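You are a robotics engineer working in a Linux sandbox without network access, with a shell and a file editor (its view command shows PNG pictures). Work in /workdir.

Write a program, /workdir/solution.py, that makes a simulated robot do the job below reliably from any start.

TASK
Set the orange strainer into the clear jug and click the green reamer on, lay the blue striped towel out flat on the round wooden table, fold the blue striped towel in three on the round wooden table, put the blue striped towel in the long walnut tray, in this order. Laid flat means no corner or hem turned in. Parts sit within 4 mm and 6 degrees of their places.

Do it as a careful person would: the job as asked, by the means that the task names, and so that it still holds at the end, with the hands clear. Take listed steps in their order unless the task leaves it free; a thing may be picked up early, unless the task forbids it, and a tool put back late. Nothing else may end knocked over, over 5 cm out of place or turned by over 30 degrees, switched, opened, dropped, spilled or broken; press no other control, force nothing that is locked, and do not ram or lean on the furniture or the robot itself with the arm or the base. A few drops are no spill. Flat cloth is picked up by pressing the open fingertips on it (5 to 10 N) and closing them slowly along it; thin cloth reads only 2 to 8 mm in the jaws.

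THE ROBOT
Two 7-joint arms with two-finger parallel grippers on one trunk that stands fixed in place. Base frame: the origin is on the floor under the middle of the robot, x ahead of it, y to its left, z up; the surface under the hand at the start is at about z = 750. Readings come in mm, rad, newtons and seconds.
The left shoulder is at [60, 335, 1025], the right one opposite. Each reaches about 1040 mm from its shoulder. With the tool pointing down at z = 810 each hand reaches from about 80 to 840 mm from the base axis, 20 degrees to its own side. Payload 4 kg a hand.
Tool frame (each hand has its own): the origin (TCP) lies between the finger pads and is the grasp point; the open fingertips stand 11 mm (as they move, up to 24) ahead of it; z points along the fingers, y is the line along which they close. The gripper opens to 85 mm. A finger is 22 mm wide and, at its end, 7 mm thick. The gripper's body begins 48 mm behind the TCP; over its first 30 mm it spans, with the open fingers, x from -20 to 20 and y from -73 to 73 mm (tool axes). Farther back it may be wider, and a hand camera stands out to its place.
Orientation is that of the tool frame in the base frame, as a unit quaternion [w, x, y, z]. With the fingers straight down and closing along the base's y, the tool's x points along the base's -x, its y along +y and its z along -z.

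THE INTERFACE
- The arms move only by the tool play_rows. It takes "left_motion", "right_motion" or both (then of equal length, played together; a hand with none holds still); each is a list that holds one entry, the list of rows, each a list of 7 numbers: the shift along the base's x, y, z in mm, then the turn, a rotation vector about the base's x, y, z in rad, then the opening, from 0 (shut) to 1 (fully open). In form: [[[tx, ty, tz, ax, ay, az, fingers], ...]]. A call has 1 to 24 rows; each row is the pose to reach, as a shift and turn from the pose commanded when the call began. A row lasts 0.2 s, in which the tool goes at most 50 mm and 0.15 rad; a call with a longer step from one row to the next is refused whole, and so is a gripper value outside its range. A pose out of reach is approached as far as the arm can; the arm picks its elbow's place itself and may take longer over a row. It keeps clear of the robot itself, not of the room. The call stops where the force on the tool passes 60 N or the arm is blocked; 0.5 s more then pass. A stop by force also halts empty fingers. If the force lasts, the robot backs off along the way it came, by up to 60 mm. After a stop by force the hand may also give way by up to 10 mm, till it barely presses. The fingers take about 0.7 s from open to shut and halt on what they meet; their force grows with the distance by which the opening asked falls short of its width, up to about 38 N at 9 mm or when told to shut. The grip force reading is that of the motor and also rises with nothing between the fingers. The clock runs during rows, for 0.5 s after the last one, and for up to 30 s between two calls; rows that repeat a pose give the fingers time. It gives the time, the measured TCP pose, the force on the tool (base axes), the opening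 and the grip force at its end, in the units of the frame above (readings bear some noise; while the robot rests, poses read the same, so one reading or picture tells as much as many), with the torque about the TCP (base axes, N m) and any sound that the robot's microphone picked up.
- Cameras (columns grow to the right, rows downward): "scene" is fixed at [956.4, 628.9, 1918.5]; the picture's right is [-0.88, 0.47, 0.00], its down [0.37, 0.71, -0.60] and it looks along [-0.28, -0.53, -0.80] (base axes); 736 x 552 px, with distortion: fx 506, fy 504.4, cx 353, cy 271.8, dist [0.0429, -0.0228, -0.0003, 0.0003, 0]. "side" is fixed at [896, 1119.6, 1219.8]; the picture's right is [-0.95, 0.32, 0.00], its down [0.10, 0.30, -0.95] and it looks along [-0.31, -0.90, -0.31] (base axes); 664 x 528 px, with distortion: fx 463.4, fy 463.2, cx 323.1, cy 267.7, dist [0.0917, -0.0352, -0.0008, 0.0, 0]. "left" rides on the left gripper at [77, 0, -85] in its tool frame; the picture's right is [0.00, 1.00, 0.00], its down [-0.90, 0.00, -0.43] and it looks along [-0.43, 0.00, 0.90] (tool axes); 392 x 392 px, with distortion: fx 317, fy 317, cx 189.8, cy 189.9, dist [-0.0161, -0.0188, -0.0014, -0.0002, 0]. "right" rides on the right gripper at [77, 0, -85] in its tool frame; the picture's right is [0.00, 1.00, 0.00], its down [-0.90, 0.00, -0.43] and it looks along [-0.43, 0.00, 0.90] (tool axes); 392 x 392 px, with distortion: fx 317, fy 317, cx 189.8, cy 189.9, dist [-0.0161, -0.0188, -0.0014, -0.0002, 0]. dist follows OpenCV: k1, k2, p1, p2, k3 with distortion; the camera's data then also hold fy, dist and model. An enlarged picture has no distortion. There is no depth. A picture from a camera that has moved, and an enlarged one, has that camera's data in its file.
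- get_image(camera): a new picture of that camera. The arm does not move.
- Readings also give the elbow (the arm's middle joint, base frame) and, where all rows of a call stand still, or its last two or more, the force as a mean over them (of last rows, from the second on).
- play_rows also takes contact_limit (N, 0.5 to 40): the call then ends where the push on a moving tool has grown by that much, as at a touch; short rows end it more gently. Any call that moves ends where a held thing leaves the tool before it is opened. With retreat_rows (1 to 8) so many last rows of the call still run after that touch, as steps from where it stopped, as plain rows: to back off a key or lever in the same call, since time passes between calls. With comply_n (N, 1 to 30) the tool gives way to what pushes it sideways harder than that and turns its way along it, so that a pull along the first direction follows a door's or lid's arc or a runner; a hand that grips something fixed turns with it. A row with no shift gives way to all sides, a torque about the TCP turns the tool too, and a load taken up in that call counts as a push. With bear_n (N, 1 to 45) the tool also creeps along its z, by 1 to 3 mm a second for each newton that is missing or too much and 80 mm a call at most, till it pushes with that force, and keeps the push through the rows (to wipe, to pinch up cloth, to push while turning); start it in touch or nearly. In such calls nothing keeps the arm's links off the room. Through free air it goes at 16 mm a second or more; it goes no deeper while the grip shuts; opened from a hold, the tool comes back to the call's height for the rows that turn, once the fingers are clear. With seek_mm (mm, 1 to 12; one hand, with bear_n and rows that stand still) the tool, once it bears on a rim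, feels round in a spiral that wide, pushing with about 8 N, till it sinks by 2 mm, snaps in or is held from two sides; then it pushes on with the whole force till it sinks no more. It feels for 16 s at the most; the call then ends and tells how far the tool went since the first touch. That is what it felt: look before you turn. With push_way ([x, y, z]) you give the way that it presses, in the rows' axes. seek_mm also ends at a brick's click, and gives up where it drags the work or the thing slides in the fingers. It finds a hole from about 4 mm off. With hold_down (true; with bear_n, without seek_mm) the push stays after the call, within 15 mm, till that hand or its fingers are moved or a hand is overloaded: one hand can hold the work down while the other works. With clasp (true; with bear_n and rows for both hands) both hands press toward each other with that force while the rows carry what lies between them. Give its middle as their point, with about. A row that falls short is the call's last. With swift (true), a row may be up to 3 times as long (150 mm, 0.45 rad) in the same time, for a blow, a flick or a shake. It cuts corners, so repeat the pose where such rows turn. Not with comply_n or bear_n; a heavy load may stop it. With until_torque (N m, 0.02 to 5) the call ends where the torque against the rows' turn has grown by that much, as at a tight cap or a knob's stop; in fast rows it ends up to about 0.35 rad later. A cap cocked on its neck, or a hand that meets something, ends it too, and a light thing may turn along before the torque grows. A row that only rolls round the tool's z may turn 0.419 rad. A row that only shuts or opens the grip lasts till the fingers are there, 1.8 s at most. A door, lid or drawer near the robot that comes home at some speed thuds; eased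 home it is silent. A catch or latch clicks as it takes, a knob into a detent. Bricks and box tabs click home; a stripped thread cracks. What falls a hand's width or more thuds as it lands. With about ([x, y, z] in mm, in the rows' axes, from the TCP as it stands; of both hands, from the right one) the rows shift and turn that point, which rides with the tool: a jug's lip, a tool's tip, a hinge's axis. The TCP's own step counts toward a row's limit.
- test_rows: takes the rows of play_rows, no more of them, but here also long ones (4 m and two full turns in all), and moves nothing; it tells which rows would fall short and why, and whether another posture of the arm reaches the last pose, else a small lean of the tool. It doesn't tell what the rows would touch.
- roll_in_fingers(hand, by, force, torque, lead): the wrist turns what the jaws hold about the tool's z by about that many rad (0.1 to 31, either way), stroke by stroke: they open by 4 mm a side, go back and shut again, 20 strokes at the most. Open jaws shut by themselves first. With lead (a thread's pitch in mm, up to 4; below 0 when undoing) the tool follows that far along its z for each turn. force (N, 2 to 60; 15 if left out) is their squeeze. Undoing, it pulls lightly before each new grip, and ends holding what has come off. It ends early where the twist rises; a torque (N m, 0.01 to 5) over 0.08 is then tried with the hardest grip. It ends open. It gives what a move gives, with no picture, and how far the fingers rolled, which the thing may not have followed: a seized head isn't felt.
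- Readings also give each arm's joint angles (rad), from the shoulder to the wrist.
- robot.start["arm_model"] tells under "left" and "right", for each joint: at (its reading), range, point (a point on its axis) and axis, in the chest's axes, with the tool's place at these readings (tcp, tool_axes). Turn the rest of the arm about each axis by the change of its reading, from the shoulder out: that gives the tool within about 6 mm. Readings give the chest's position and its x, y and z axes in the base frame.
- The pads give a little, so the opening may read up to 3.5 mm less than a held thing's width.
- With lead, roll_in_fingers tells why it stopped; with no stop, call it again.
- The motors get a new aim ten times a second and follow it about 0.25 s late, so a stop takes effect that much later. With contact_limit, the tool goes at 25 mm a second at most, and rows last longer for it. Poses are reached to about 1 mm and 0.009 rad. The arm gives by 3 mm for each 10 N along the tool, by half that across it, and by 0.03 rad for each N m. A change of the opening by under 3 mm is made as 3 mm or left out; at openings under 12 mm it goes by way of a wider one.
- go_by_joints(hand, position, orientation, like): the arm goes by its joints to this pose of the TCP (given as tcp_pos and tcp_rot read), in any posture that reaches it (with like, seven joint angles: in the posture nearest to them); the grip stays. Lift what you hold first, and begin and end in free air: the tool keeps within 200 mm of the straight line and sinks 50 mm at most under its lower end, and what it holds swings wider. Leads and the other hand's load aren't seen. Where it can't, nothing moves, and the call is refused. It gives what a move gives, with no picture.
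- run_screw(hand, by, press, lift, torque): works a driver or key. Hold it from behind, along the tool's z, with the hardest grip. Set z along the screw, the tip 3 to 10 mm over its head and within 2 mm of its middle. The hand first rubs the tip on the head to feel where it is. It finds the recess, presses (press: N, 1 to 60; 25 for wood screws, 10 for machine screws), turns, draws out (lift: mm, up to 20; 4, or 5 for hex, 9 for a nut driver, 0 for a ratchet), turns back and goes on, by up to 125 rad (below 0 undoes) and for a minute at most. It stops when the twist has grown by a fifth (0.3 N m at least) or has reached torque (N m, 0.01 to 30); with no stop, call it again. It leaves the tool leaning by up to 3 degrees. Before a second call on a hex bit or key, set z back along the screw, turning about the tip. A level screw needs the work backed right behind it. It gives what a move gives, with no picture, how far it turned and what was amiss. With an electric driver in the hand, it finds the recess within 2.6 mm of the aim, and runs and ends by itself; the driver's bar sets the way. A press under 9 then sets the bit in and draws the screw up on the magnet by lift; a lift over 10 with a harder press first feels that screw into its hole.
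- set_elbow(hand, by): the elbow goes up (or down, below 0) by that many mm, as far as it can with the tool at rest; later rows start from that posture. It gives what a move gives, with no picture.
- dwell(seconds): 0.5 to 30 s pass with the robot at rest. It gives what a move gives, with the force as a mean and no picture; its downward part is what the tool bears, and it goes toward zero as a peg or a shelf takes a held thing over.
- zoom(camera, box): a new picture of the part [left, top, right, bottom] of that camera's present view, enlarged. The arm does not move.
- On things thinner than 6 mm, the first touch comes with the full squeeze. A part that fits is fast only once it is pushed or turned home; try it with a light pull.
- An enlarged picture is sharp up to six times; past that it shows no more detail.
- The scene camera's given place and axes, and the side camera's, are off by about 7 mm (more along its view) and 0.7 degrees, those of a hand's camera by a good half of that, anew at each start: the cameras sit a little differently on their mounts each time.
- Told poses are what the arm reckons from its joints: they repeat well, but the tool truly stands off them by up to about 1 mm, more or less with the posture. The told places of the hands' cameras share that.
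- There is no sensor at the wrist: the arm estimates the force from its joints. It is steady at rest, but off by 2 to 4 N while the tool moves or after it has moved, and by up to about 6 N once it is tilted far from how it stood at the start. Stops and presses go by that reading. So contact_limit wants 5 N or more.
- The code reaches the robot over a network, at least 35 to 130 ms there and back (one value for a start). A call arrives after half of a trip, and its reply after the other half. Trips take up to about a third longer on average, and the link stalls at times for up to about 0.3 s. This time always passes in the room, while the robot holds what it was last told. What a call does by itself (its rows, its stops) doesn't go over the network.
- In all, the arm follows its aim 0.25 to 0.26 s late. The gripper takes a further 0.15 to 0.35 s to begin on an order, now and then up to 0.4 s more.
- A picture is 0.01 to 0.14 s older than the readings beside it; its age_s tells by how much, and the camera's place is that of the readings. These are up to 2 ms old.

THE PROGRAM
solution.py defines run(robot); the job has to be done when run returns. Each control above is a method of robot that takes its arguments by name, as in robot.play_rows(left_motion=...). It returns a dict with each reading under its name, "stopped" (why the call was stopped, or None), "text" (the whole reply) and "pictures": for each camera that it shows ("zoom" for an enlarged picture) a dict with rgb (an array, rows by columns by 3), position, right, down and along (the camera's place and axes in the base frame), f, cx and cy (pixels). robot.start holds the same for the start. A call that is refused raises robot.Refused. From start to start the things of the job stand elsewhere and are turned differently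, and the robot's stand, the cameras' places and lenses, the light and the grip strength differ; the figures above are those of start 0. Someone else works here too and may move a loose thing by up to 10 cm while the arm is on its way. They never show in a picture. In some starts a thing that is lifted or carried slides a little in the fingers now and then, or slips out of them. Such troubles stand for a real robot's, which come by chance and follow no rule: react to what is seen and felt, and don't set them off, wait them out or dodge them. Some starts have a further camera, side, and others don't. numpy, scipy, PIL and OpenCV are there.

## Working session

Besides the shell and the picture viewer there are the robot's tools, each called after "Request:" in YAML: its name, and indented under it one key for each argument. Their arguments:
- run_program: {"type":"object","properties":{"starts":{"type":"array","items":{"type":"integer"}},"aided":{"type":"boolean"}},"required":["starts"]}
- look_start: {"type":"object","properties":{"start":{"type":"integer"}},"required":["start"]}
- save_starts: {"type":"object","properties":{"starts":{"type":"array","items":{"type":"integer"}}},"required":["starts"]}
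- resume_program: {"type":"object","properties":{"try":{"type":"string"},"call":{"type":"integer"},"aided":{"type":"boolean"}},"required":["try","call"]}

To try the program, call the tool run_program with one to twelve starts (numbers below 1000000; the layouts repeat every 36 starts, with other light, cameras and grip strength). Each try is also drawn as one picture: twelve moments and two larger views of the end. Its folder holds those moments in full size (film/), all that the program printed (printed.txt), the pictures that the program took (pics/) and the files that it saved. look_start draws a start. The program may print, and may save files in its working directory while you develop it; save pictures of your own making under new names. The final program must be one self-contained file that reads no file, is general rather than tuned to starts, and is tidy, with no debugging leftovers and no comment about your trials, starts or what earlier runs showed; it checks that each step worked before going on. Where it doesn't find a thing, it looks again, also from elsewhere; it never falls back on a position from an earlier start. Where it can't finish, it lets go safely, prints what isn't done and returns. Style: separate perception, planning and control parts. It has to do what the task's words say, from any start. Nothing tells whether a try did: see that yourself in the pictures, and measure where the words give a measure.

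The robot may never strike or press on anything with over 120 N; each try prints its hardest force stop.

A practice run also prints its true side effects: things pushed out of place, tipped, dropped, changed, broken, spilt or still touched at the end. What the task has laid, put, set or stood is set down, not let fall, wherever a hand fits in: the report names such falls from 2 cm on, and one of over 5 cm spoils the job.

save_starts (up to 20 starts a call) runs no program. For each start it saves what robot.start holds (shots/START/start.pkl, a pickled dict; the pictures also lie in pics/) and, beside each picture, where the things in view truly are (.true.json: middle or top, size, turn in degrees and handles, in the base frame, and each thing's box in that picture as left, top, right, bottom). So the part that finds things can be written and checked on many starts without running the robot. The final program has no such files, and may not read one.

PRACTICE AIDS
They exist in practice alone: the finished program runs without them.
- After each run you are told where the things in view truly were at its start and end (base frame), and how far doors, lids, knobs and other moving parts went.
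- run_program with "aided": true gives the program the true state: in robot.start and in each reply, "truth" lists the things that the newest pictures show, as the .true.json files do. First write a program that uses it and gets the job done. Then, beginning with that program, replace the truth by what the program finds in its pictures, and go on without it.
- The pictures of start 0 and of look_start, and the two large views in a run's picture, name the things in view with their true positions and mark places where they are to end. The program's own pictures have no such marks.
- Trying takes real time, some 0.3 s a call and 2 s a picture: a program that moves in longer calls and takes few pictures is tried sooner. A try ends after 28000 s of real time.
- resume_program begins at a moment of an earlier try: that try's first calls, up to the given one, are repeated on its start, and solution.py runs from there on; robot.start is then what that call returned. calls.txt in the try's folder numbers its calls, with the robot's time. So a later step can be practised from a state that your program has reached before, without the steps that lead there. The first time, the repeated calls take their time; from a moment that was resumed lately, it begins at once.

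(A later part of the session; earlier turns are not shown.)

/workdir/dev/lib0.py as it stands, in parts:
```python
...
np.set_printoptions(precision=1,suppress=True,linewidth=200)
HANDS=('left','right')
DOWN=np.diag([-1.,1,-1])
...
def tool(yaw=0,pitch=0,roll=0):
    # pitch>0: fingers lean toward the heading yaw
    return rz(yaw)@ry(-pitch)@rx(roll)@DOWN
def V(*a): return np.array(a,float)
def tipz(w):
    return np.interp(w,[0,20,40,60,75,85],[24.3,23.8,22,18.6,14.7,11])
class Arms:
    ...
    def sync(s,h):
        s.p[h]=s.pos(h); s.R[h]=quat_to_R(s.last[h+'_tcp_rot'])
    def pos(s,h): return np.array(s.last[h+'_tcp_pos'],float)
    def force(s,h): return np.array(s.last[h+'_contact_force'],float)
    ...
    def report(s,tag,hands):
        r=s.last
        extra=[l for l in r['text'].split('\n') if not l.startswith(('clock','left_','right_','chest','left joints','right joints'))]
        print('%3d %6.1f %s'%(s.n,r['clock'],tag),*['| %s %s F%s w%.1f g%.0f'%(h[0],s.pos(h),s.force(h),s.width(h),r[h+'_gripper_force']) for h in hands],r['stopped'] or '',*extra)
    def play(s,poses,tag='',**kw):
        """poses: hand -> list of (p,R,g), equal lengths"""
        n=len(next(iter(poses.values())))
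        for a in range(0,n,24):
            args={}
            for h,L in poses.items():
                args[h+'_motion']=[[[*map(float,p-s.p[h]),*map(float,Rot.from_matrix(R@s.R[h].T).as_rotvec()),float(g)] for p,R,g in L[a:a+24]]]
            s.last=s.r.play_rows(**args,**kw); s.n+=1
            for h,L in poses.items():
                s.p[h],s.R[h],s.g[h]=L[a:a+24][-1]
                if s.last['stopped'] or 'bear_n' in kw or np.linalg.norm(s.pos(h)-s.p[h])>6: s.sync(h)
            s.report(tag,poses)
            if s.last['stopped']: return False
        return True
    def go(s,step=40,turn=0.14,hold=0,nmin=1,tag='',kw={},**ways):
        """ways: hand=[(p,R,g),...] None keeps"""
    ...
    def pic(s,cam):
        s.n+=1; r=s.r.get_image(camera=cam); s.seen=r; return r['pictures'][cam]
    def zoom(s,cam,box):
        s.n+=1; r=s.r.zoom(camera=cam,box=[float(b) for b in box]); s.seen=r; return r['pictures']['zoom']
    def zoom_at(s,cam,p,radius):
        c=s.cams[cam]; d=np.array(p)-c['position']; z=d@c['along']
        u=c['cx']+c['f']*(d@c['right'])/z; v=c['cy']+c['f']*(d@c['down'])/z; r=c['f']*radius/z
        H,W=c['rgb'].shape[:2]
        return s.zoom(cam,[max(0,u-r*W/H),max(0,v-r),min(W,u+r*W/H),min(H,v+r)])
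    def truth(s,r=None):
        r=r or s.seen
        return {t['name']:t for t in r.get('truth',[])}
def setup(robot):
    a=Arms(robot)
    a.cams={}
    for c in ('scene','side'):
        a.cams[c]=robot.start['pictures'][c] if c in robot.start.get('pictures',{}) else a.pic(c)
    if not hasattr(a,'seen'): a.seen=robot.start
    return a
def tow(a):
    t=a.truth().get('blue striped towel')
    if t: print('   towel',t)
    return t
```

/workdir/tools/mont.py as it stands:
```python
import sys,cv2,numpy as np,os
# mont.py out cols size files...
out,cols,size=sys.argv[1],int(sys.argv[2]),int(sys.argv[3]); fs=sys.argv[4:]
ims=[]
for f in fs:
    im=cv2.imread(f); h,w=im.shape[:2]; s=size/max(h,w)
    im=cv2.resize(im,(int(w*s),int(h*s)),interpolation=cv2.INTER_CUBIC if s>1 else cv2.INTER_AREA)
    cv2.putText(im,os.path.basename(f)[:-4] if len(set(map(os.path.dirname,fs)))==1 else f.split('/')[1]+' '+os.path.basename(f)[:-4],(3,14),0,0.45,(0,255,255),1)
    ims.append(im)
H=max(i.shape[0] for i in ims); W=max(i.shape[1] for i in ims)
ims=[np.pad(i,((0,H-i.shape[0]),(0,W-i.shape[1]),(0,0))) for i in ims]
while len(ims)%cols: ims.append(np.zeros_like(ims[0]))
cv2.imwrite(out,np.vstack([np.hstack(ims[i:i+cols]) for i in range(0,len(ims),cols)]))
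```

View /workdir/view/m.png

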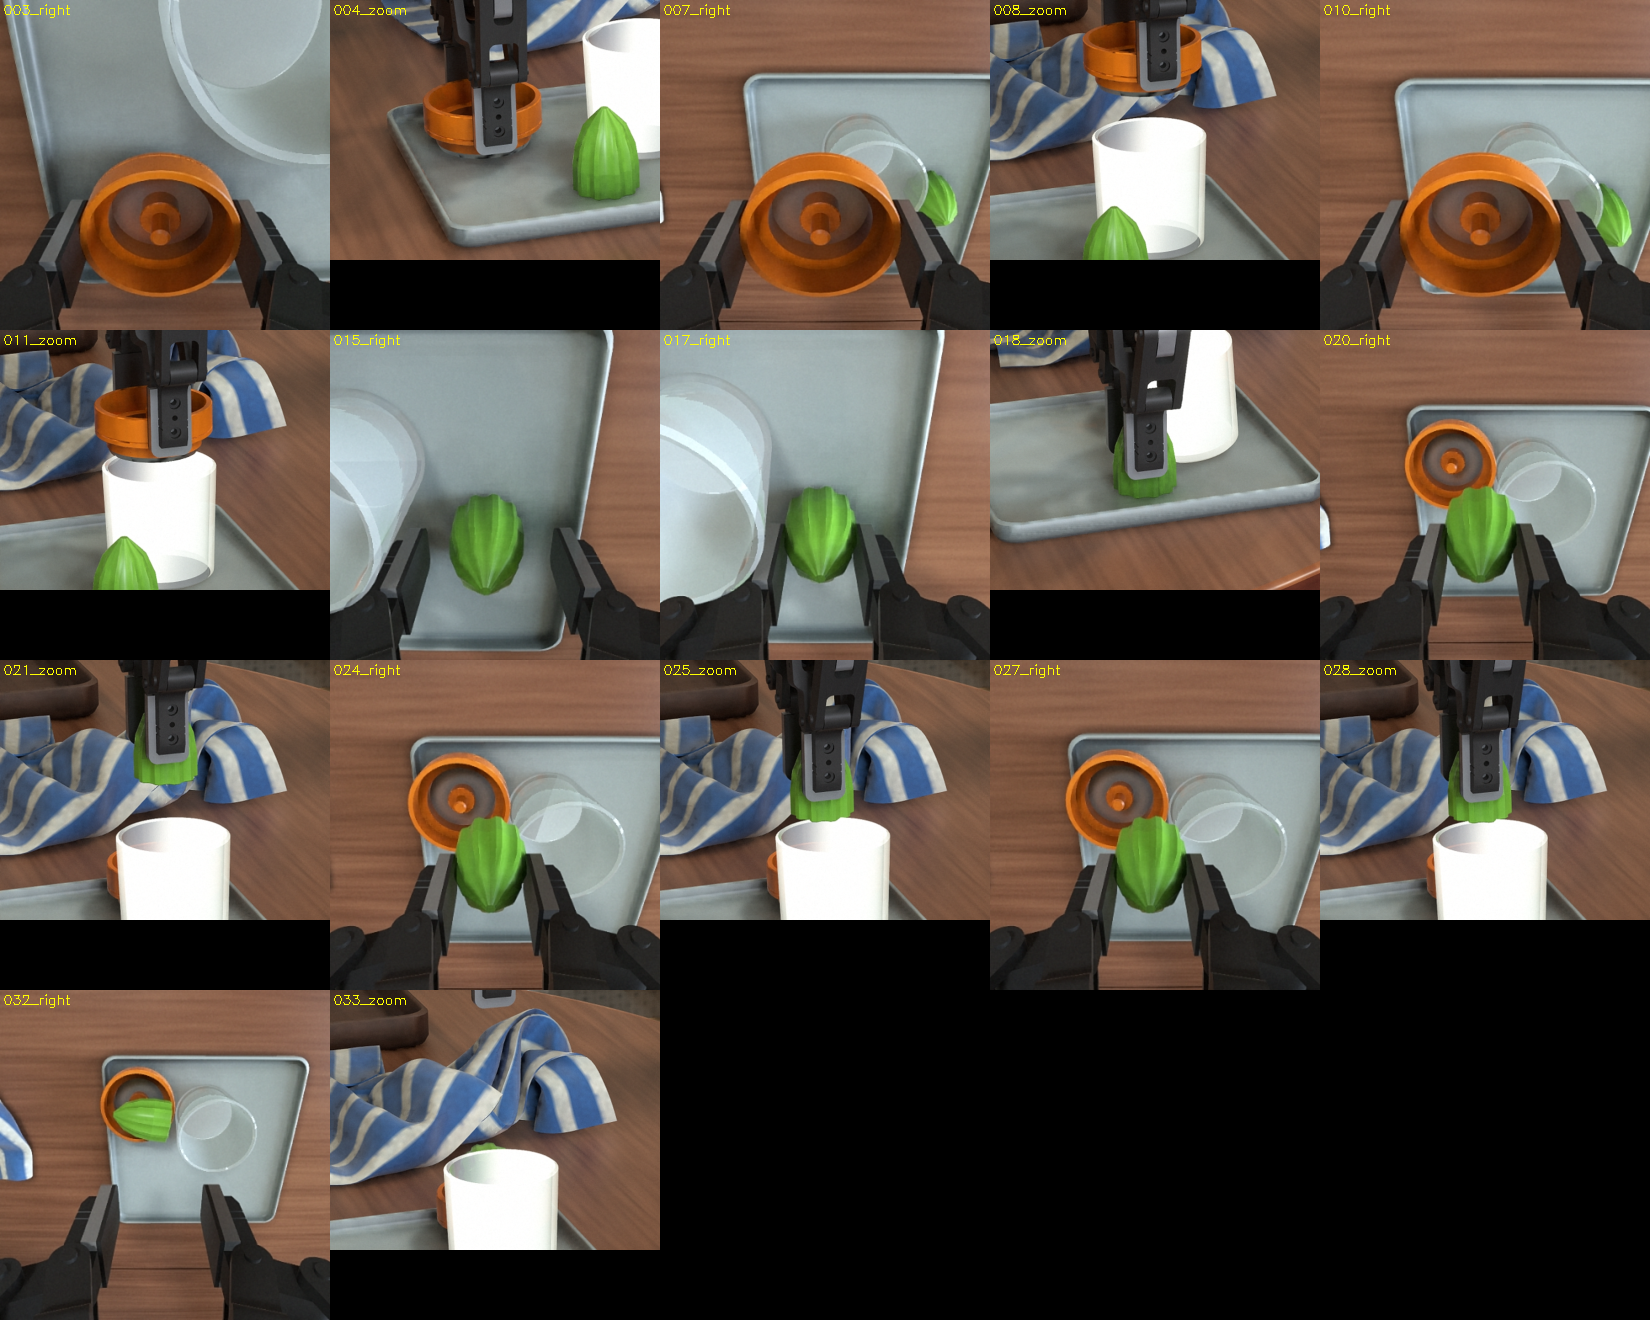

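```bash
cd /workdir; python3 - <<'E'
s=open('dev/lib0.py').read()
s=s.replace("HANDS=('left','right')","""_log=open('log.txt','w')
def print(*a):
    _log.write(' '.join(map(str,a))+'\\n'); _log.flush()
HANDS=('left','right')""")
s=s.replace("r['stopped'] or '',*extra)","*[e.replace('; the commanded pose now lies on the row\\'s line, as far along as the tool got','').replace('the force on the tool changed by as much as was asked','CONTACT') for e in extra])")
open('dev/lib0.py','w').write(s)
E
cat > dev/e1.py <<'E'
def run(robot):
    a=setup(robot); T=a.truth()
    def C(n): return V(*a.truth()[n]['centre'])
    def show():
        T=a.truth(); print('    ',[(n,T[n]['centre'],T[n]['tilt'],T[n]['yaw']) for n in ('press jug','press strainer','reamer') if n in T])
    s=C('press strainer')
    h='right'
    a.go(right=[((s[0],s[1],880),tool(),1)],tag='to strainer')
    a.pic(h); show()
    a.go(right=[((s[0],s[1],830),tool(),1)],tag='to strainer')
    a.pic(h); show()
    a.go(right=[((s[0],s[1],779),)],tag='to strainer')
    a.go(right=(None,None,0.6),hold=2,tag='grip')
    a.pic(h); show(); j=C('press jug')
    a.go(right=[((s[0],s[1],860),),((j[0],j[1],860),)],tag='over jug')
    a.pic(h); show(); j=C('press jug')
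    a.go(right=((j[0],j[1],820),),step=4,kw=dict(contact_limit=6),tag='down')
    a.pic(h); a.zoom_at('side',j+[0,0,30],70); show()
    a.go(right=(None,None,1),hold=2,tag='open')
    r=C('reamer'); d=r-j; yaw=np.degrees(np.arctan2(d[1],d[0]))
    a.go(right=[((j[0],j[1],900),),((r[0],r[1],900),tool(yaw),0.65)],tag='to reamer')
    a.pic(h); show(); r=C('reamer')
    a.go(right=[((r[0],r[1],786),)],tag='to reamer')
    a.go(right=(None,None,0.2),hold=2,tag='grip')
    a.pic(h); a.zoom_at('side',r,70); show()
    a.go(right=[((r[0],r[1],880),),((j[0],j[1],880),)],tag='over jug')
    a.pic(h); a.zoom_at('side',j+[0,0,50],70); show(); j=C('press strainer')
    a.go(right=((j[0],j[1],830),),step=4,kw=dict(contact_limit=6),tag='down')
    a.pic(h); a.zoom_at('side',j+[0,0,50],70); show()
    a.go(right=((j[0],j[1],825),),step=2,kw=dict(contact_limit=25),tag='down')
    a.pic(h); a.zoom_at('side',j+[0,0,50],70); show()
    a.go(right=(None,None,0.45),hold=2,tag='open')
    a.go(right=((j[0],j[1],920),),tag='up')
    a.pic(h); a.zoom_at('side',j+[0,0,50],70); show()
E
cat dev/lib0.py dev/e1.py > solution.py
```

```text
(no output)
```

Request:
run_program:
  starts: [0]
  aided: true

```text
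start 0: the program ran to its end; ended at 32 s after 32 calls; force stops 0; side effects: none; picture: runs/005_start0/film.png
truly, at the start (base frame, mm): press jug middle [566.0, -41.0, 784.0], turned -90.0 degrees; press strainer middle [651.0, -41.0, 767.0], turned -90.0 degrees; reamer middle [606.0, 44.0, 776.0], turned -90.0 degrees; blue striped towel middle [536.0, -268.0, 770.0], its own corners [[426.0, -225.0, 756.0], [435.0, -333.0, 753.0], [564.0, -295.0, 780.0], [633.0, -205.0, 751.0]], 24% lying open; round wooden table top [783.0, -281.0, 750.0], turned -90.0 degrees; long walnut tray inside top [671.0, -556.0, 755.0], turned -90.0 degrees; press tray middle [606.0, -1.0, 756.0], turned -90.0 degrees
truly, at the end (base frame, mm): press jug middle [542.0, -74.0, 784.0], turned -75.0 degrees; press strainer middle [542.0, -74.0, 817.0], turned -76.0 degrees; reamer middle [571.0, -32.0, 776.0], turned -89.0 degrees; blue striped towel middle [536.0, -268.0, 770.0], its own corners [[426.0, -225.0, 756.0], [435.0, -333.0, 753.0], [564.0, -295.0, 780.0], [633.0, -205.0, 751.0]], 24% lying open; round wooden table top [783.0, -281.0, 750.0], turned -90.0 degrees; long walnut tray inside top [671.0, -556.0, 755.0], turned -90.0 degrees; press tray middle [598.0, -14.0, 756.0], turned -88.0 degrees
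```

```bash
cd /workdir; R=$(ls -d runs/* | tail -1); ls $R; cut -c1-230 $R/log.txt; python3 tools/mont.py view/m.png 6 280 $(ls $R/pics/*.png | grep -v /000_)
```

```text
calls.txt
film
film.png
log.txt
pics
printed.txt
solution.py
  1    2.4 to strainer | r [651.1 -41.4 879.8] F[-0.8 -0.8 -0.7] w85.1 g0
     [('press jug', [566.0, -41.0, 784.0], 0, -90.0), ('press strainer', [651.0, -41.0, 767.0], 0, -90.0), ('reamer', [606.0, 44.0, 776.0], 0, -90.0)]
  3    3.4 to strainer | r [650.7 -41.1 829.7] F[-0.7 -0.5 -0.7] w85.1 g0
     [('press jug', [566.0, -41.0, 784.0], 0, -90.0), ('press strainer', [651.0, -41.0, 767.0], 0, -90.0), ('reamer', [606.0, 44.0, 776.0], 0, -90.0)]
  5    4.4 to strainer | r [651.2 -41.3 779.1] F[-0.4  0.8 -1.6] w85.1 g0
  6    6.0 grip | r [651.3 -41.3 779.4] F[-0.6  1.  -1.8] w62.7 g38
     [('press jug', [566.0, -41.0, 784.0], 0, -90.0), ('press strainer', [651.0, -41.0, 767.0], 0, -90.0), ('reamer', [606.0, 44.0, 776.0], 0, -90.0)]
  8    7.8 over jug | r [565.7 -41.7 860.4] F[ 1.5  0.  -2.4] w62.7 g38
     [('press jug', [566.0, -41.0, 784.0], 0, -90.0), ('press strainer', [565.0, -41.0, 848.0], 0, -90.0), ('reamer', [606.0, 44.0, 776.0], 0, -90.0)]
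 10   10.3 down | r [565.9 -41.  829.6] F[-0.3  0.2 -0.1] w62.7 g38 stopped in row 10 (right hand): CONTACT
     [('press jug', [566.0, -41.0, 784.0], 0, -90.0), ('press strainer', [566.0, -40.0, 817.0], 0, -90.0), ('reamer', [606.0, 44.0, 776.0], 0, -90.0)]
 13   12.0 open | r [566.  -41.  829.6] F[-0.4  0.2 -0.2] w84.8 g0
 14   15.5 to reamer | r [601.3  32.8 899.8] F[-0.4 -0.7 -1.9] w55.7 g0 right hand out of reach, approached as far as the arm can: row 11 (row 11: joint 7 at its end (1 is at the shoulder); short by 12.0 mm and 0.14 rad)
     [('press jug', [566.0, -41.0, 784.0], 0, -90.0), ('press strainer', [566.0, -40.0, 817.0], 0, -90.0), ('reamer', [606.0, 44.0, 776.0], 0, -90.0)]
 16   16.7 to reamer | r [606.4  45.1 786.4] F[ 0.2  0.2 -0.3] w55.7 g0
 17   18.7 grip | r [606.4  44.9 786.2] F[ 0.3 -0.1 -0.5] w33.3 g38
     [('press jug', [566.0, -41.0, 784.0], 0, -90.0), ('press strainer', [566.0, -40.0, 817.0], 0, -90.0), ('reamer', [606.0, 44.0, 776.0], 0, -90.0)]
 20   20.1 over jug | r [606.2  43.8 872.7] F[ 0.1 -0.3 -1.5] w33.3 g38 right hand out of reach, approached as far as the arm can: row 3 (row 3: joint 7 at its end (1 is at the shoulder); short by 7.0 mm and 0.0 rad)
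     [('press jug', [566.0, -41.0, 784.0], 0, -90.0), ('press strainer', [566.0, -40.0, 817.0], 0, -90.0), ('reamer', [606.0, 43.0, 863.0], 0, -90.0)]
 23   24.6 down | r [580.3 -10.5 846.7] F[-0.6 -0.4 -1.1] w33.3 g38 stopped in row 19 (right hand): CONTACT
     [('press jug', [559.0, -56.0, 784.0], 0, -90.0), ('press strainer', [559.0, -56.0, 817.0], 0, -91.0), ('reamer', [580.0, -11.0, 836.0], 2, -90.0)]
 26   29.3 down | r [566.6 -39.1 824.3] F[ 0.7  0.8 -0.8] w33.3 g38
     [('press jug', [541.0, -77.0, 786.0], 4, -75.0), ('press strainer', [540.0, -79.0, 819.0], 4, -76.0), ('reamer', [566.0, -40.0, 814.0], 2, -90.0)]
 29   30.9 open | r [566.6 -39.1 824.3] F[ 0.3  0.2 -0.5] w38.1 g0
 30   32.1 up | r [566.5 -39.1 919.8] F[-0.2  1.1 -2.3] w38.1 g0
     [('press jug', [542.0, -74.0, 784.0], 0, -75.0), ('press strainer', [542.0, -74.0, 817.0], 0, -76.0), ('reamer', [571.0, -32.0, 776.0], 0, -89.0)]
```

View /workdir/view/m.png

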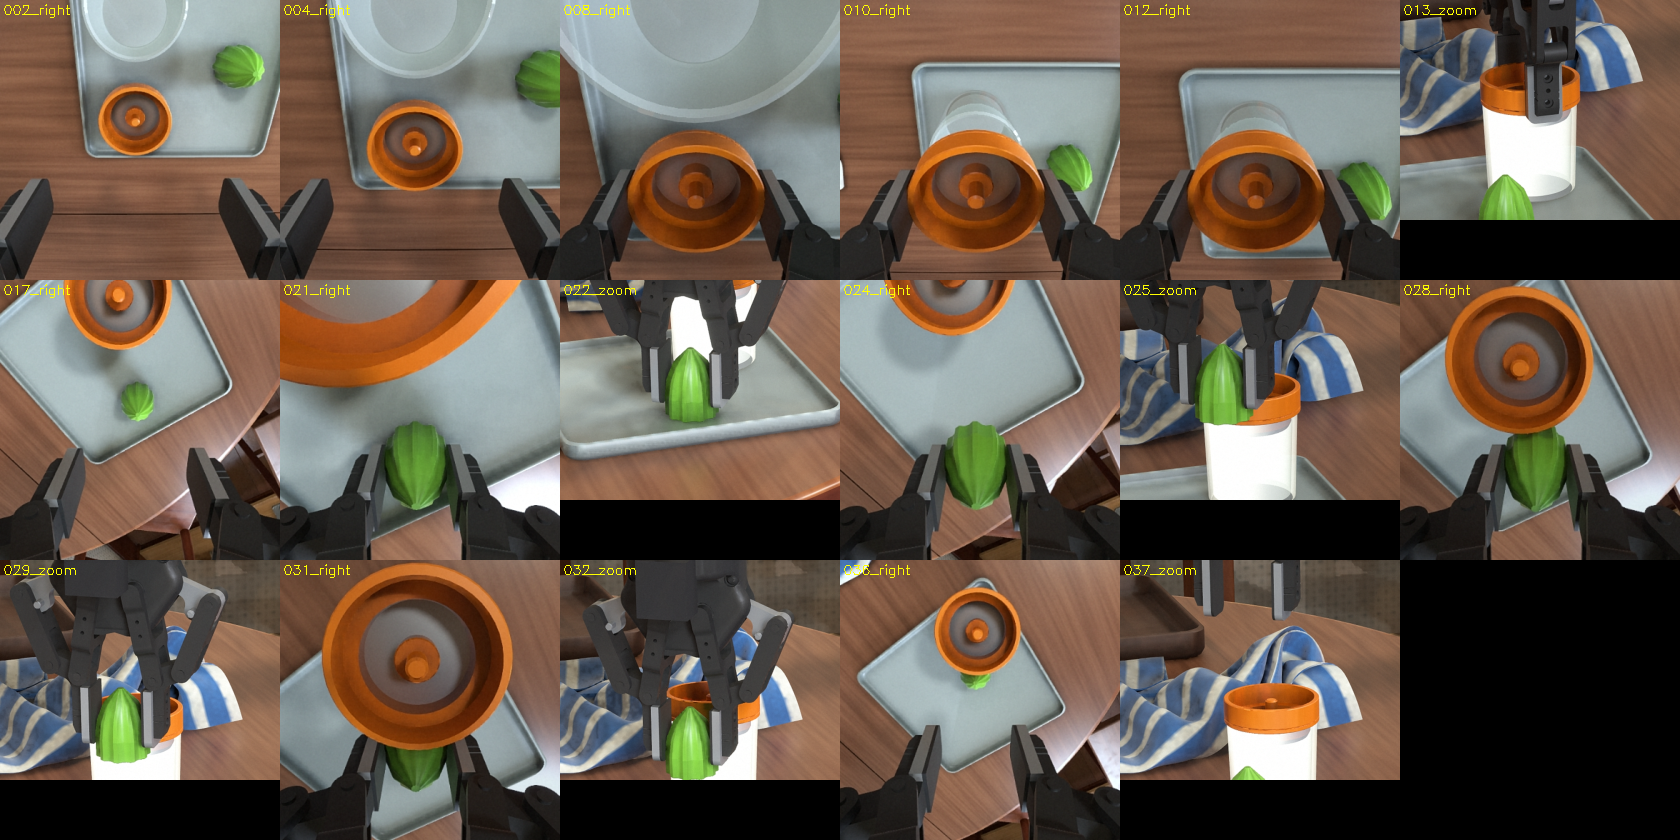

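```bash
cd /workdir; python3 - <<'E'
s=open('dev/lib0.py').read()
s=s.replace("            if s.last['stopped']: return False","            if s.last['stopped']: return False\n            if 'out of reach' in s.last['text']: raise RuntimeError('out of reach')")
open('dev/lib0.py','w').write(s)
E
grep -n . runs/005_start0/calls.txt | sed -n 11,15p
cat > dev/e1.py <<'E'
def run(robot):
    a=setup(robot); T=a.truth()
    def C(n): return V(*a.truth()[n]['centre'])
    def show():
        T=a.truth(); print('    ',[(n,T[n]['centre'],T[n]['tilt'],T[n]['yaw']) for n in ('press jug','press strainer','reamer') if n in T])
    h='right'; j=C('press jug')
    r=C('reamer')
    a.go(right=[((j[0],j[1],900),),((r[0],r[1],900),tool(25),0.6)],tag='to reamer')
    a.pic(h); show(); r=C('reamer')
    a.go(right=[((r[0],r[1],786),)],tag='to reamer')
    a.go(right=(None,None,0.2),hold=2,tag='grip')
    a.pic(h); a.zoom_at('side',r,70); show()
    a.go(right=[((r[0],r[1],880),),((j[0],j[1],880),)],tag='over jug')
    a.pic(h); a.zoom_at('side',j+[0,0,50],70); show(); j=C('press strainer')
    a.go(right=((j[0],j[1],830),),step=4,kw=dict(contact_limit=6),tag='down')
    a.pic(h); a.zoom_at('side',j+[0,0,30],50); show()
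    a.go(right=((j[0],j[1],a.p[h][2]-14),),step=1,kw=dict(contact_limit=30),tag='down')
    a.pic(h); a.zoom_at('side',j+[0,0,30],50); show()
    a.go(right=(None,None,0.45),hold=2,tag='open')
    a.go(right=((j[0],j[1],920),),tag='up')
    a.pic(h); a.zoom_at('side',j+[0,0,30],50); show()
E
cat dev/lib0.py dev/e1.py > solution.py
```

```text
11:11 10.4 s get_image
12:12 10.4 s zoom
13:13 12.0 s play_rows
14:14 15.5 s play_rows
15:15 15.6 s get_image
```

Request:
resume_program:
  try: "005_start0"
  call: 13
  aided: true

```text
start 0: the program ran to its end; ended at 29 s after 21 calls; force stops 0; side effects: none; picture: runs/006_start0/film.png
truly, at the start (base frame, mm): press jug middle [566.0, -41.0, 784.0], turned -90.0 degrees; press strainer middle [651.0, -41.0, 767.0], turned -90.0 degrees; reamer middle [606.0, 44.0, 776.0], turned -90.0 degrees; blue striped towel middle [536.0, -268.0, 770.0], its own corners [[426.0, -225.0, 756.0], [435.0, -333.0, 753.0], [564.0, -295.0, 780.0], [633.0, -205.0, 751.0]], 24% lying open; round wooden table top [783.0, -281.0, 750.0], turned -90.0 degrees; long walnut tray inside top [671.0, -556.0, 755.0], turned -90.0 degrees; press tray middle [606.0, -1.0, 756.0], turned -90.0 degrees
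truly, at the end (base frame, mm): press jug middle [567.0, -40.0, 784.0], turned -90.0 degrees; press strainer middle [567.0, -40.0, 817.0], turned -90.0 degrees; reamer middle [567.0, -40.0, 838.0], turned -90.0 degrees; blue striped towel middle [536.0, -268.0, 770.0], its own corners [[426.0, -225.0, 756.0], [435.0, -333.0, 753.0], [564.0, -295.0, 780.0], [633.0, -205.0, 751.0]], 24% lying open; round wooden table top [783.0, -281.0, 750.0], turned -90.0 degrees; long walnut tray inside top [671.0, -556.0, 755.0], turned -90.0 degrees; press tray middle [606.0, -1.0, 756.0], turned -90.0 degrees
```

```bash
cd /workdir; R=$(ls -d runs/* | tail -1); ls $R; cut -c1-230 $R/log.txt; python3 tools/mont.py view/m.png 6 280 $(ls $R/pics/*.png | tail -11)
```

```text
calls.txt
film
film.png
log.txt
pics
printed.txt
solution.py
  3   13.9 to reamer | r [605.6  44.  899.6] F[-0.4 -1.1 -0.8] w51.5 g0
     [('press jug', [566.0, -41.0, 784.0], 0, -90.0), ('press strainer', [566.0, -40.0, 817.0], 0, -90.0), ('reamer', [606.0, 44.0, 776.0], 0, -90.0)]
  5   15.2 to reamer | r [605.7  43.8 785.2] F[ 0.  -0.5 -2. ] w51.5 g0
  6   17.0 grip | r [605.7  44.1 786.4] F[ 0.3 -0.4 -1. ] w33.9 g38
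     [('press jug', [566.0, -41.0, 784.0], 0, -90.0), ('press strainer', [566.0, -40.0, 817.0], 0, -90.0), ('reamer', [606.0, 44.0, 776.0], 0, -90.0)]
  9   19.1 over jug | r [565.7 -41.4 879.9] F[ 1.  -0.1 -1.6] w33.9 g38
     [('press jug', [566.0, -41.0, 784.0], 0, -90.0), ('press strainer', [566.0, -40.0, 817.0], 0, -90.0), ('reamer', [566.0, -41.0, 869.0], 0, -90.0)]
 12   21.8 down | r [566.5 -40.  850. ] F[-1.  -0.4 -0.3] w33.9 g38 stopped in row 10 (right hand): CONTACT
     [('press jug', [566.0, -41.0, 784.0], 0, -90.0), ('press strainer', [567.0, -40.0, 817.0], 0, -90.0), ('reamer', [567.0, -40.0, 839.0], 0, -90.0)]
 15   25.5 down | r [566.9 -39.7 848.4] F[-4.  -1.4 19.3] w33.9 g38 heard: snap
     [('press jug', [567.0, -40.0, 784.0], 0, -90.0), ('press strainer', [567.0, -39.0, 817.0], 0, -90.0), ('reamer', [567.0, -39.0, 838.0], 0, -90.0)]
 18   28.0 open | r [566.6 -40.1 848.6] F[-0.3  0.6 -0.6] w38.7 g0
 19   29.0 up | r [564.4 -40.8 907.5] F[-1.  -0.1 -1.8] w38.7 g0
     [('press jug', [567.0, -40.0, 784.0], 0, -90.0), ('press strainer', [567.0, -40.0, 817.0], 0, -90.0), ('reamer', [567.0, -40.0, 838.0], 0, -90.0)]
```

View /workdir/view/m.png

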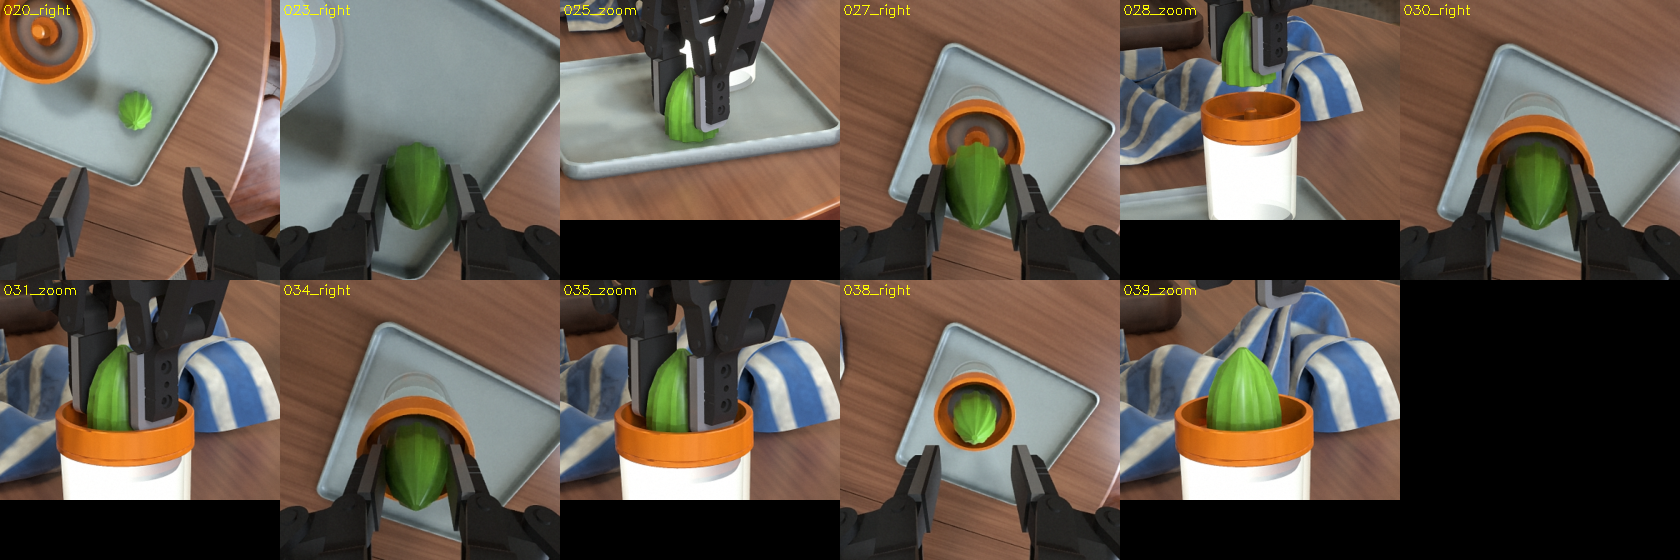

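```bash
cd /workdir; python3 - <<'E'
s=open('dev/lib0.py').read()
s=s.replace("or np.linalg.norm(s.pos(h)-s.p[h])>6: s.sync(h)","or (np.linalg.norm(s.pos(h)-s.p[h])>3 and np.linalg.norm(s.force(h))<5): s.sync(h)")
s+='''
def tipto(pt,R,w): return np.array(pt,float)-R[:,2]*tipz(w)
def pinch(a,h,pt,R,w=36,bear=7,table=750):
    top=tipto([pt[0],pt[1],table+80],R,w)
    a.go(**{h:[(V(a.p[h][0],a.p[h][1],max(a.p[h][2],top[2])),),(top,R,w/85),(tipto([pt[0],pt[1],table+14],R,w),)]},tag='above')
    a.go(**{h:(tipto([pt[0],pt[1],table-6],R,w),)},step=3,kw=dict(contact_limit=5),tag='touch')
    a.go(**{h:(None,None,0)},nmin=10,hold=3,kw=dict(bear_n=bear),tag='pinch')
'''
open('dev/lib0.py','w').write(s)
E
cat > dev/e2.py <<'E'
def run(robot):
    a=setup(robot); t=tow(a); c=np.array(t['own_corners'])
    a.go(right=((490,-265,950),tool(0,-20),1),tag='look')
    a.pic('right'); a.zoom('right',[60,20,220,180]); a.zoom('right',[170,20,330,180]);a.zoom('right',[60,150,220,310]); a.zoom('right',[170,150,330,310])
    a.go(right=((435,-333,900),tool(0),1),tag='look')
    pinch(a,'right',c[1]+[12,5,0],tool(0))
    a.pic('right'); a.zoom_at('scene',c[1],100); tow(a)
    a.go(right=(a.p['right']+[0,-60,60],),step=20,tag='lift')
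    a.pic('right'); a.zoom_at('scene',c[1],200); t=tow(a); c=np.array(t['own_corners'])
E
cat dev/lib0.py dev/e2.py > solution.py
```

```text
(no output)
```

Request:
run_program:
  starts: [0]
  aided: true

```text
start 0: the program ran to its end; ended at 16 s after 15 calls; force stops 0; side effects: glass cloth is still touched; picture: runs/007_start0/film.png
truly, at the start (base frame, mm): press jug middle [566.0, -41.0, 784.0], turned -90.0 degrees; press strainer middle [651.0, -41.0, 767.0], turned -90.0 degrees; reamer middle [606.0, 44.0, 776.0], turned -90.0 degrees; blue striped towel middle [536.0, -268.0, 770.0], its own corners [[426.0, -225.0, 756.0], [435.0, -333.0, 753.0], [564.0, -295.0, 780.0], [633.0, -205.0, 751.0]], 24% lying open; round wooden table top [783.0, -281.0, 750.0], turned -90.0 degrees; long walnut tray inside top [671.0, -556.0, 755.0], turned -90.0 degrees; press tray middle [606.0, -1.0, 756.0], turned -90.0 degrees
truly, at the end (base frame, mm): press jug middle [566.0, -41.0, 784.0], turned -90.0 degrees; press strainer middle [651.0, -41.0, 767.0], turned -90.0 degrees; reamer middle [606.0, 44.0, 776.0], turned -90.0 degrees; blue striped towel middle [532.0, -280.0, 769.0], its own corners [[404.0, -260.0, 751.0], [437.0, -388.0, 811.0], [563.0, -295.0, 778.0], [633.0, -205.0, 751.0]], 27% lying open; round wooden table top [783.0, -281.0, 750.0], turned -90.0 degrees; long walnut tray inside top [671.0, -556.0, 755.0], turned -90.0 degrees; long walnut tray middle [671.0, -556.0, 762.0], turned -90.0 degrees; press tray middle [606.0, -1.0, 756.0], turned -90.0 degrees
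```

```bash
cd /workdir; R=$(ls -d runs/* | tail -1); cut -c1-400 $R/log.txt; python3 tools/mont.py view/m.png 4 400 $(ls $R/pics/*.png | grep -v /000_)
```

```text
   towel {'name': 'blue striped towel', 'centre': [536.0, -268.0, 770.0], 'corners': [[658.0, -308.0, 760.0], [638.0, -177.0, 751.0], [426.0, -225.0, 756.0], [435.0, -333.0, 753.0]], 'top_z': 817.0, 'own_corners': [[426.0, -225.0, 756.0], [435.0, -333.0, 753.0], [564.0, -295.0, 780.0], [633.0, -205.0, 751.0]], 'lies_open': 0.24}
  1    1.6 look | r [ 490.1 -264.8  950. ] F[ 0.7  1.1 -0.5] w85.1 g0
  7    3.0 look | r [ 434.6 -332.8  900.2] F[ 0.8  0.2 -0.9] w85.1 g0
  8    4.6 above | r [ 447.1 -327.8  786.2] F[ 0.   1.2 -0.9] w36.5 g0
  9    6.3 touch | r [ 447.3 -327.5  775.5] F[-0.4 -0.7  1.2] w36.5 g0 stopped in row 6 (right hand): CONTACT
 10   14.5 pinch | r [ 448.7 -327.3  776. ] F[0.2 0.1 8.1] w1.6 g17
   towel {'name': 'blue striped towel', 'centre': [534.0, -274.0, 766.0], 'corners': [[658.0, -308.0, 760.0], [638.0, -177.0, 751.0], [422.0, -229.0, 751.0], [430.0, -324.0, 750.0]], 'top_z': 805.0, 'own_corners': [[422.0, -229.0, 751.0], [440.0, -327.0, 754.0], [564.0, -295.0, 779.0], [633.0, -205.0, 751.0]], 'lies_open': 0.25}
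 13   16.2 lift | r [ 446.4 -388.   832.7] F[ 0.3  0.5 -2.1] w1.6 g17
   towel {'name': 'blue striped towel', 'centre': [532.0, -280.0, 769.0], 'corners': [[657.0, -308.0, 760.0], [638.0, -177.0, 751.0], [404.0, -260.0, 751.0], [437.0, -388.0, 811.0]], 'top_z': 811.0, 'own_corners': [[404.0, -260.0, 751.0], [437.0, -388.0, 811.0], [563.0, -295.0, 778.0], [633.0, -205.0, 751.0]], 'lies_open': 0.27}
```

View /workdir/view/m.png

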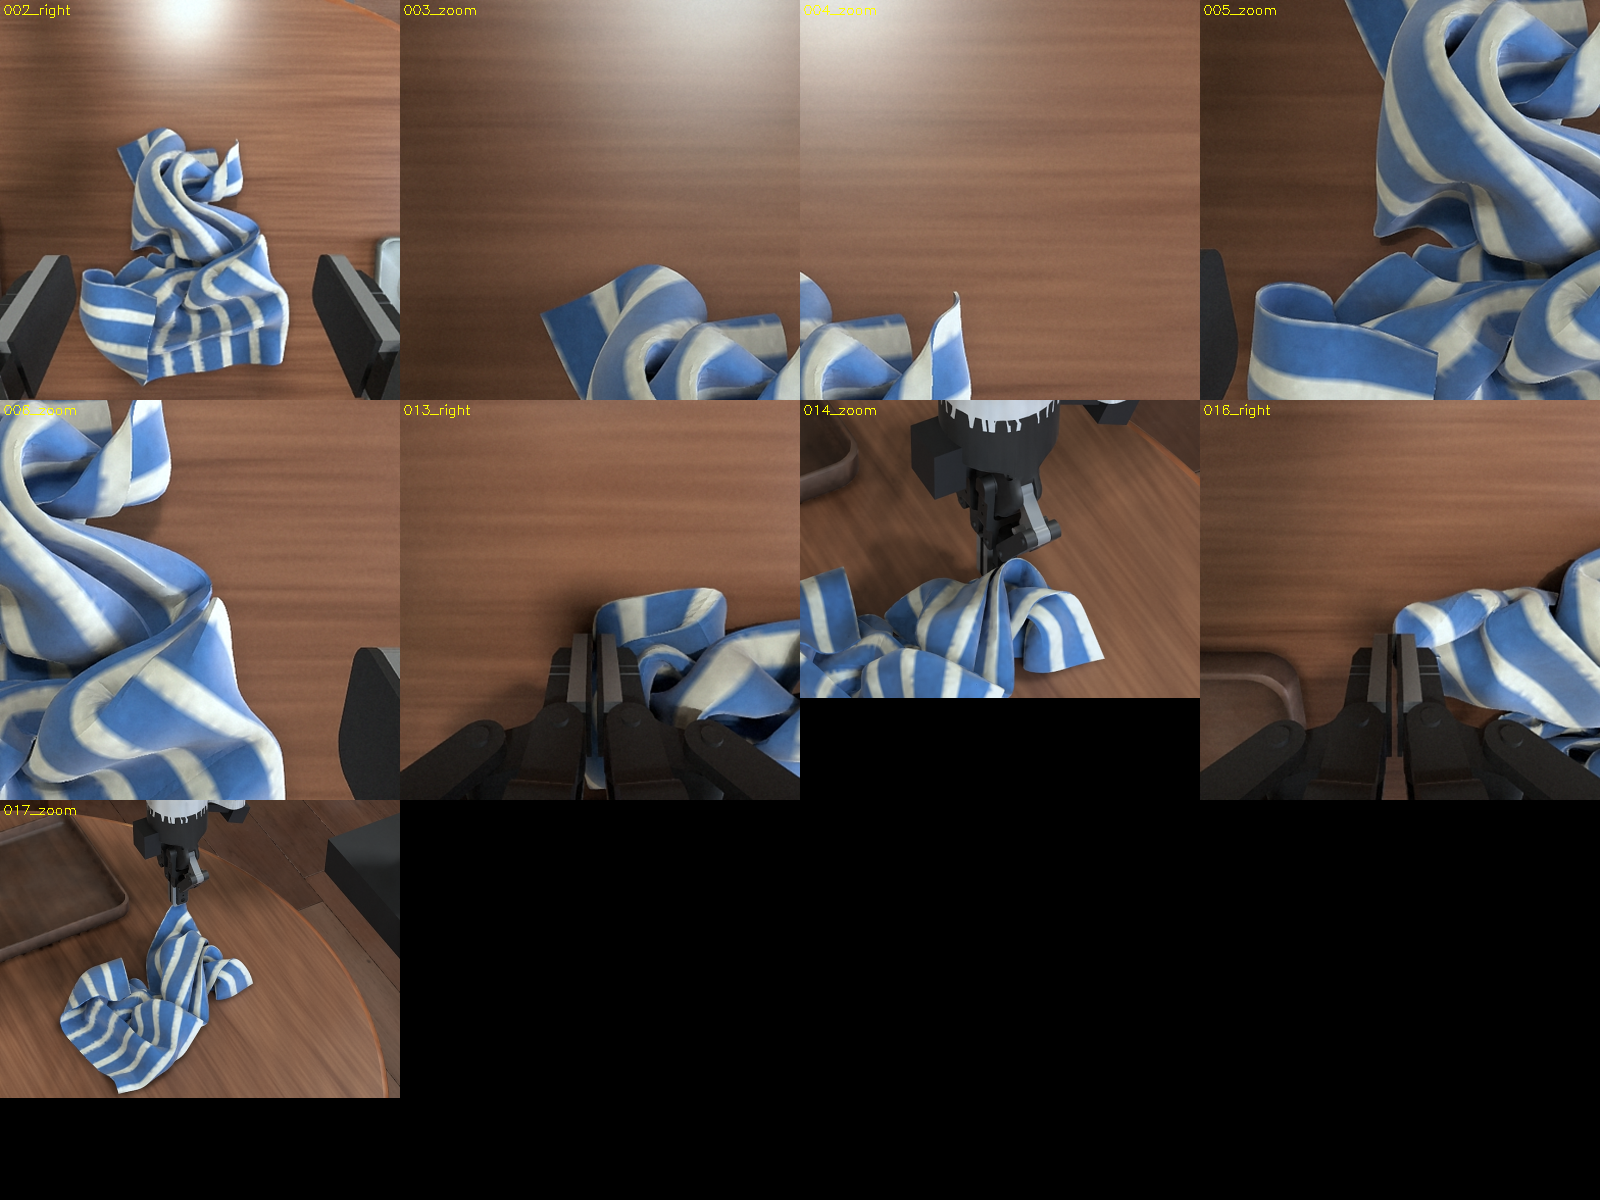

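```bash
cd /workdir; sed -i "s/if t: print('   towel',t)/if t: print('   towel',np.array(t['own_corners']).astype(int).tolist(),'top',t['top_z'],'open',t['lies_open'],{k:v for k,v in t.items() if k not in ('name','centre','corners','top_z','own_corners','lies_open','box')})/" dev/lib0.py
cat > dev/e2.py <<'E'
def run(robot):
    a=setup(robot); t=tow(a); c=np.array(t['own_corners'])
    a.go(left=((c[0][0],c[0][1]+30,900),tool(0),0.5),tag='look')
    a.pic('left')
    pinch(a,'left',c[0]+[12,-5,0],tool(0))
    a.pic('left'); tow(a)
    a.go(left=((440,-160,900),),right=((440,-380,900),),step=25,tag='lift')
    a.pic('scene'); tow(a)
    a.go(left=((440,-160,1250),),right=((440,-380,1250),),step=30,tag='lift')
    a.pic('scene'); a.pic('side'); tow(a)
    for k in range(6):
        ok=a.go(left=(a.p['left']+[0,8,0],),right=(a.p['right']+[0,-8,0],),step=4,hold=2,tag='stretch')
        a.pic('side'); tow(a)
        if abs(a.force('left')[1]-a.force('right')[1])>7: break
    a.pic('scene'); a.pic('left'); a.pic('right')
E
cat dev/lib0.py dev/e2.py > solution.py
```

```text
(no output)
```

Request:
resume_program:
  try: "007_start0"
  call: 15
  aided: true

```text
start 0: the program crashed; ended at 37 s after 11 calls; force stops 0; side effects: glass cloth is still touched; picture: runs/008_start0/film.png
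truly, at the start (base frame, mm): press jug middle [566.0, -41.0, 784.0], turned -90.0 degrees; press strainer middle [651.0, -41.0, 767.0], turned -90.0 degrees; reamer middle [606.0, 44.0, 776.0], turned -90.0 degrees; blue striped towel middle [536.0, -268.0, 770.0], its own corners [[426.0, -225.0, 756.0], [435.0, -333.0, 753.0], [564.0, -295.0, 780.0], [633.0, -205.0, 751.0]], 24% lying open; round wooden table top [783.0, -281.0, 750.0], turned -90.0 degrees; long walnut tray inside top [671.0, -556.0, 755.0], turned -90.0 degrees; press tray middle [606.0, -1.0, 756.0], turned -90.0 degrees
truly, at the end (base frame, mm): press jug middle [566.0, -41.0, 784.0], turned -90.0 degrees; press strainer middle [651.0, -41.0, 767.0], turned -90.0 degrees; reamer middle [606.0, 44.0, 776.0], turned -90.0 degrees; blue striped towel middle [477.0, -235.0, 923.0], its own corners [[428.0, -159.0, 1086.0], [430.0, -379.0, 1112.0], [561.0, -345.0, 751.0], [488.0, -106.0, 751.0]], 24% lying open; round wooden table top [783.0, -281.0, 750.0], turned -90.0 degrees; long walnut tray inside top [671.0, -556.0, 755.0], turned -90.0 degrees; press tray middle [606.0, -1.0, 756.0], turned -90.0 degrees
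Traceback (most recent call last):
  File "solution.py", line 107, in run
    a.go(left=((440,-160,1250),),right=((440,-380,1250),),step=30,tag='lift')
    ~~~~^^^^^^^^^^^^^^^^^^^^^^^^^^^^^^^^^^^^^^^^^^^^^^^^^^^^^^^^^^^^^^^^^^^^^
  File "solution.py", line 68, in go
    return s.play(out,tag,**kw)
           ~~~~~~^^^^^^^^^^^^^^
  File "solution.py", line 48, in play
    if 'out of reach' in s.last['text']: raise RuntimeError('out of reach')
                                         ^^^^^^^^^^^^^^^^^^^^^^^^^^^^^^^^^^
RuntimeError: out of reach
```

```bash
cd /workdir; R=$(ls -d runs/* | tail -1); cut -c1-400 $R/log.txt; ls $R/pics/*.png | wc -l; python3 tools/mont.py view/m.png 4 400 $(ls $R/pics/*.png | tail -14 | sed -n '1,6p;9,14p')
```

```text
   towel [[404, -260, 751], [437, -388, 811], [563, -295, 778], [633, -205, 751]] top 811.0 open 0.27 {}
  3   19.2 look | l [ 403.6 -229.9  900.1] F[-1.2 -1.7  2. ] w43.2 g0
  5   20.9 above | l [ 416.5 -265.4  787. ] F[ 0.4 -0.4 -0.3] w36.0 g0
  6   22.7 touch | l [ 415.7 -265.   774.4] F[-0.6 -1.5  1.4] w36.0 g1 stopped in row 7 (left hand): CONTACT
  7   31.9 pinch | l [ 416.6 -266.7  775.5] F[-0.9 -1.5  6.6] w3.2 g4
   towel [[405, -267, 751], [437, -388, 811], [562, -295, 778], [633, -205, 751]] top 811.0 open 0.27 {}
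  9   34.1 lift | l [ 439.  -157.7  894.7] F[-0.9 -1.6 -0.8] w1.9 g38 | r [ 439.7 -379.7  900.3] F[ 0.5  0.  -3. ] w1.6 g17
   towel [[427, -158, 870], [430, -380, 879], [557, -294, 777], [633, -205, 753]] top 899.0 open 0.31 {}
 11   37.4 lift | l [ 439.3 -158.3 1111.2] F[-0.9 -0.8  0. ] w1.9 g38 | r [ 439.6 -379.1 1133.2] F[ 0.  -0.6 -2.9] w1.6 g17 left hand out of reach, approached as far as the arm can: row 8 (row 8: joint 6 at its end (1 is at the shoulder); short by 21.0 mm and 0.0 rad)
6
```

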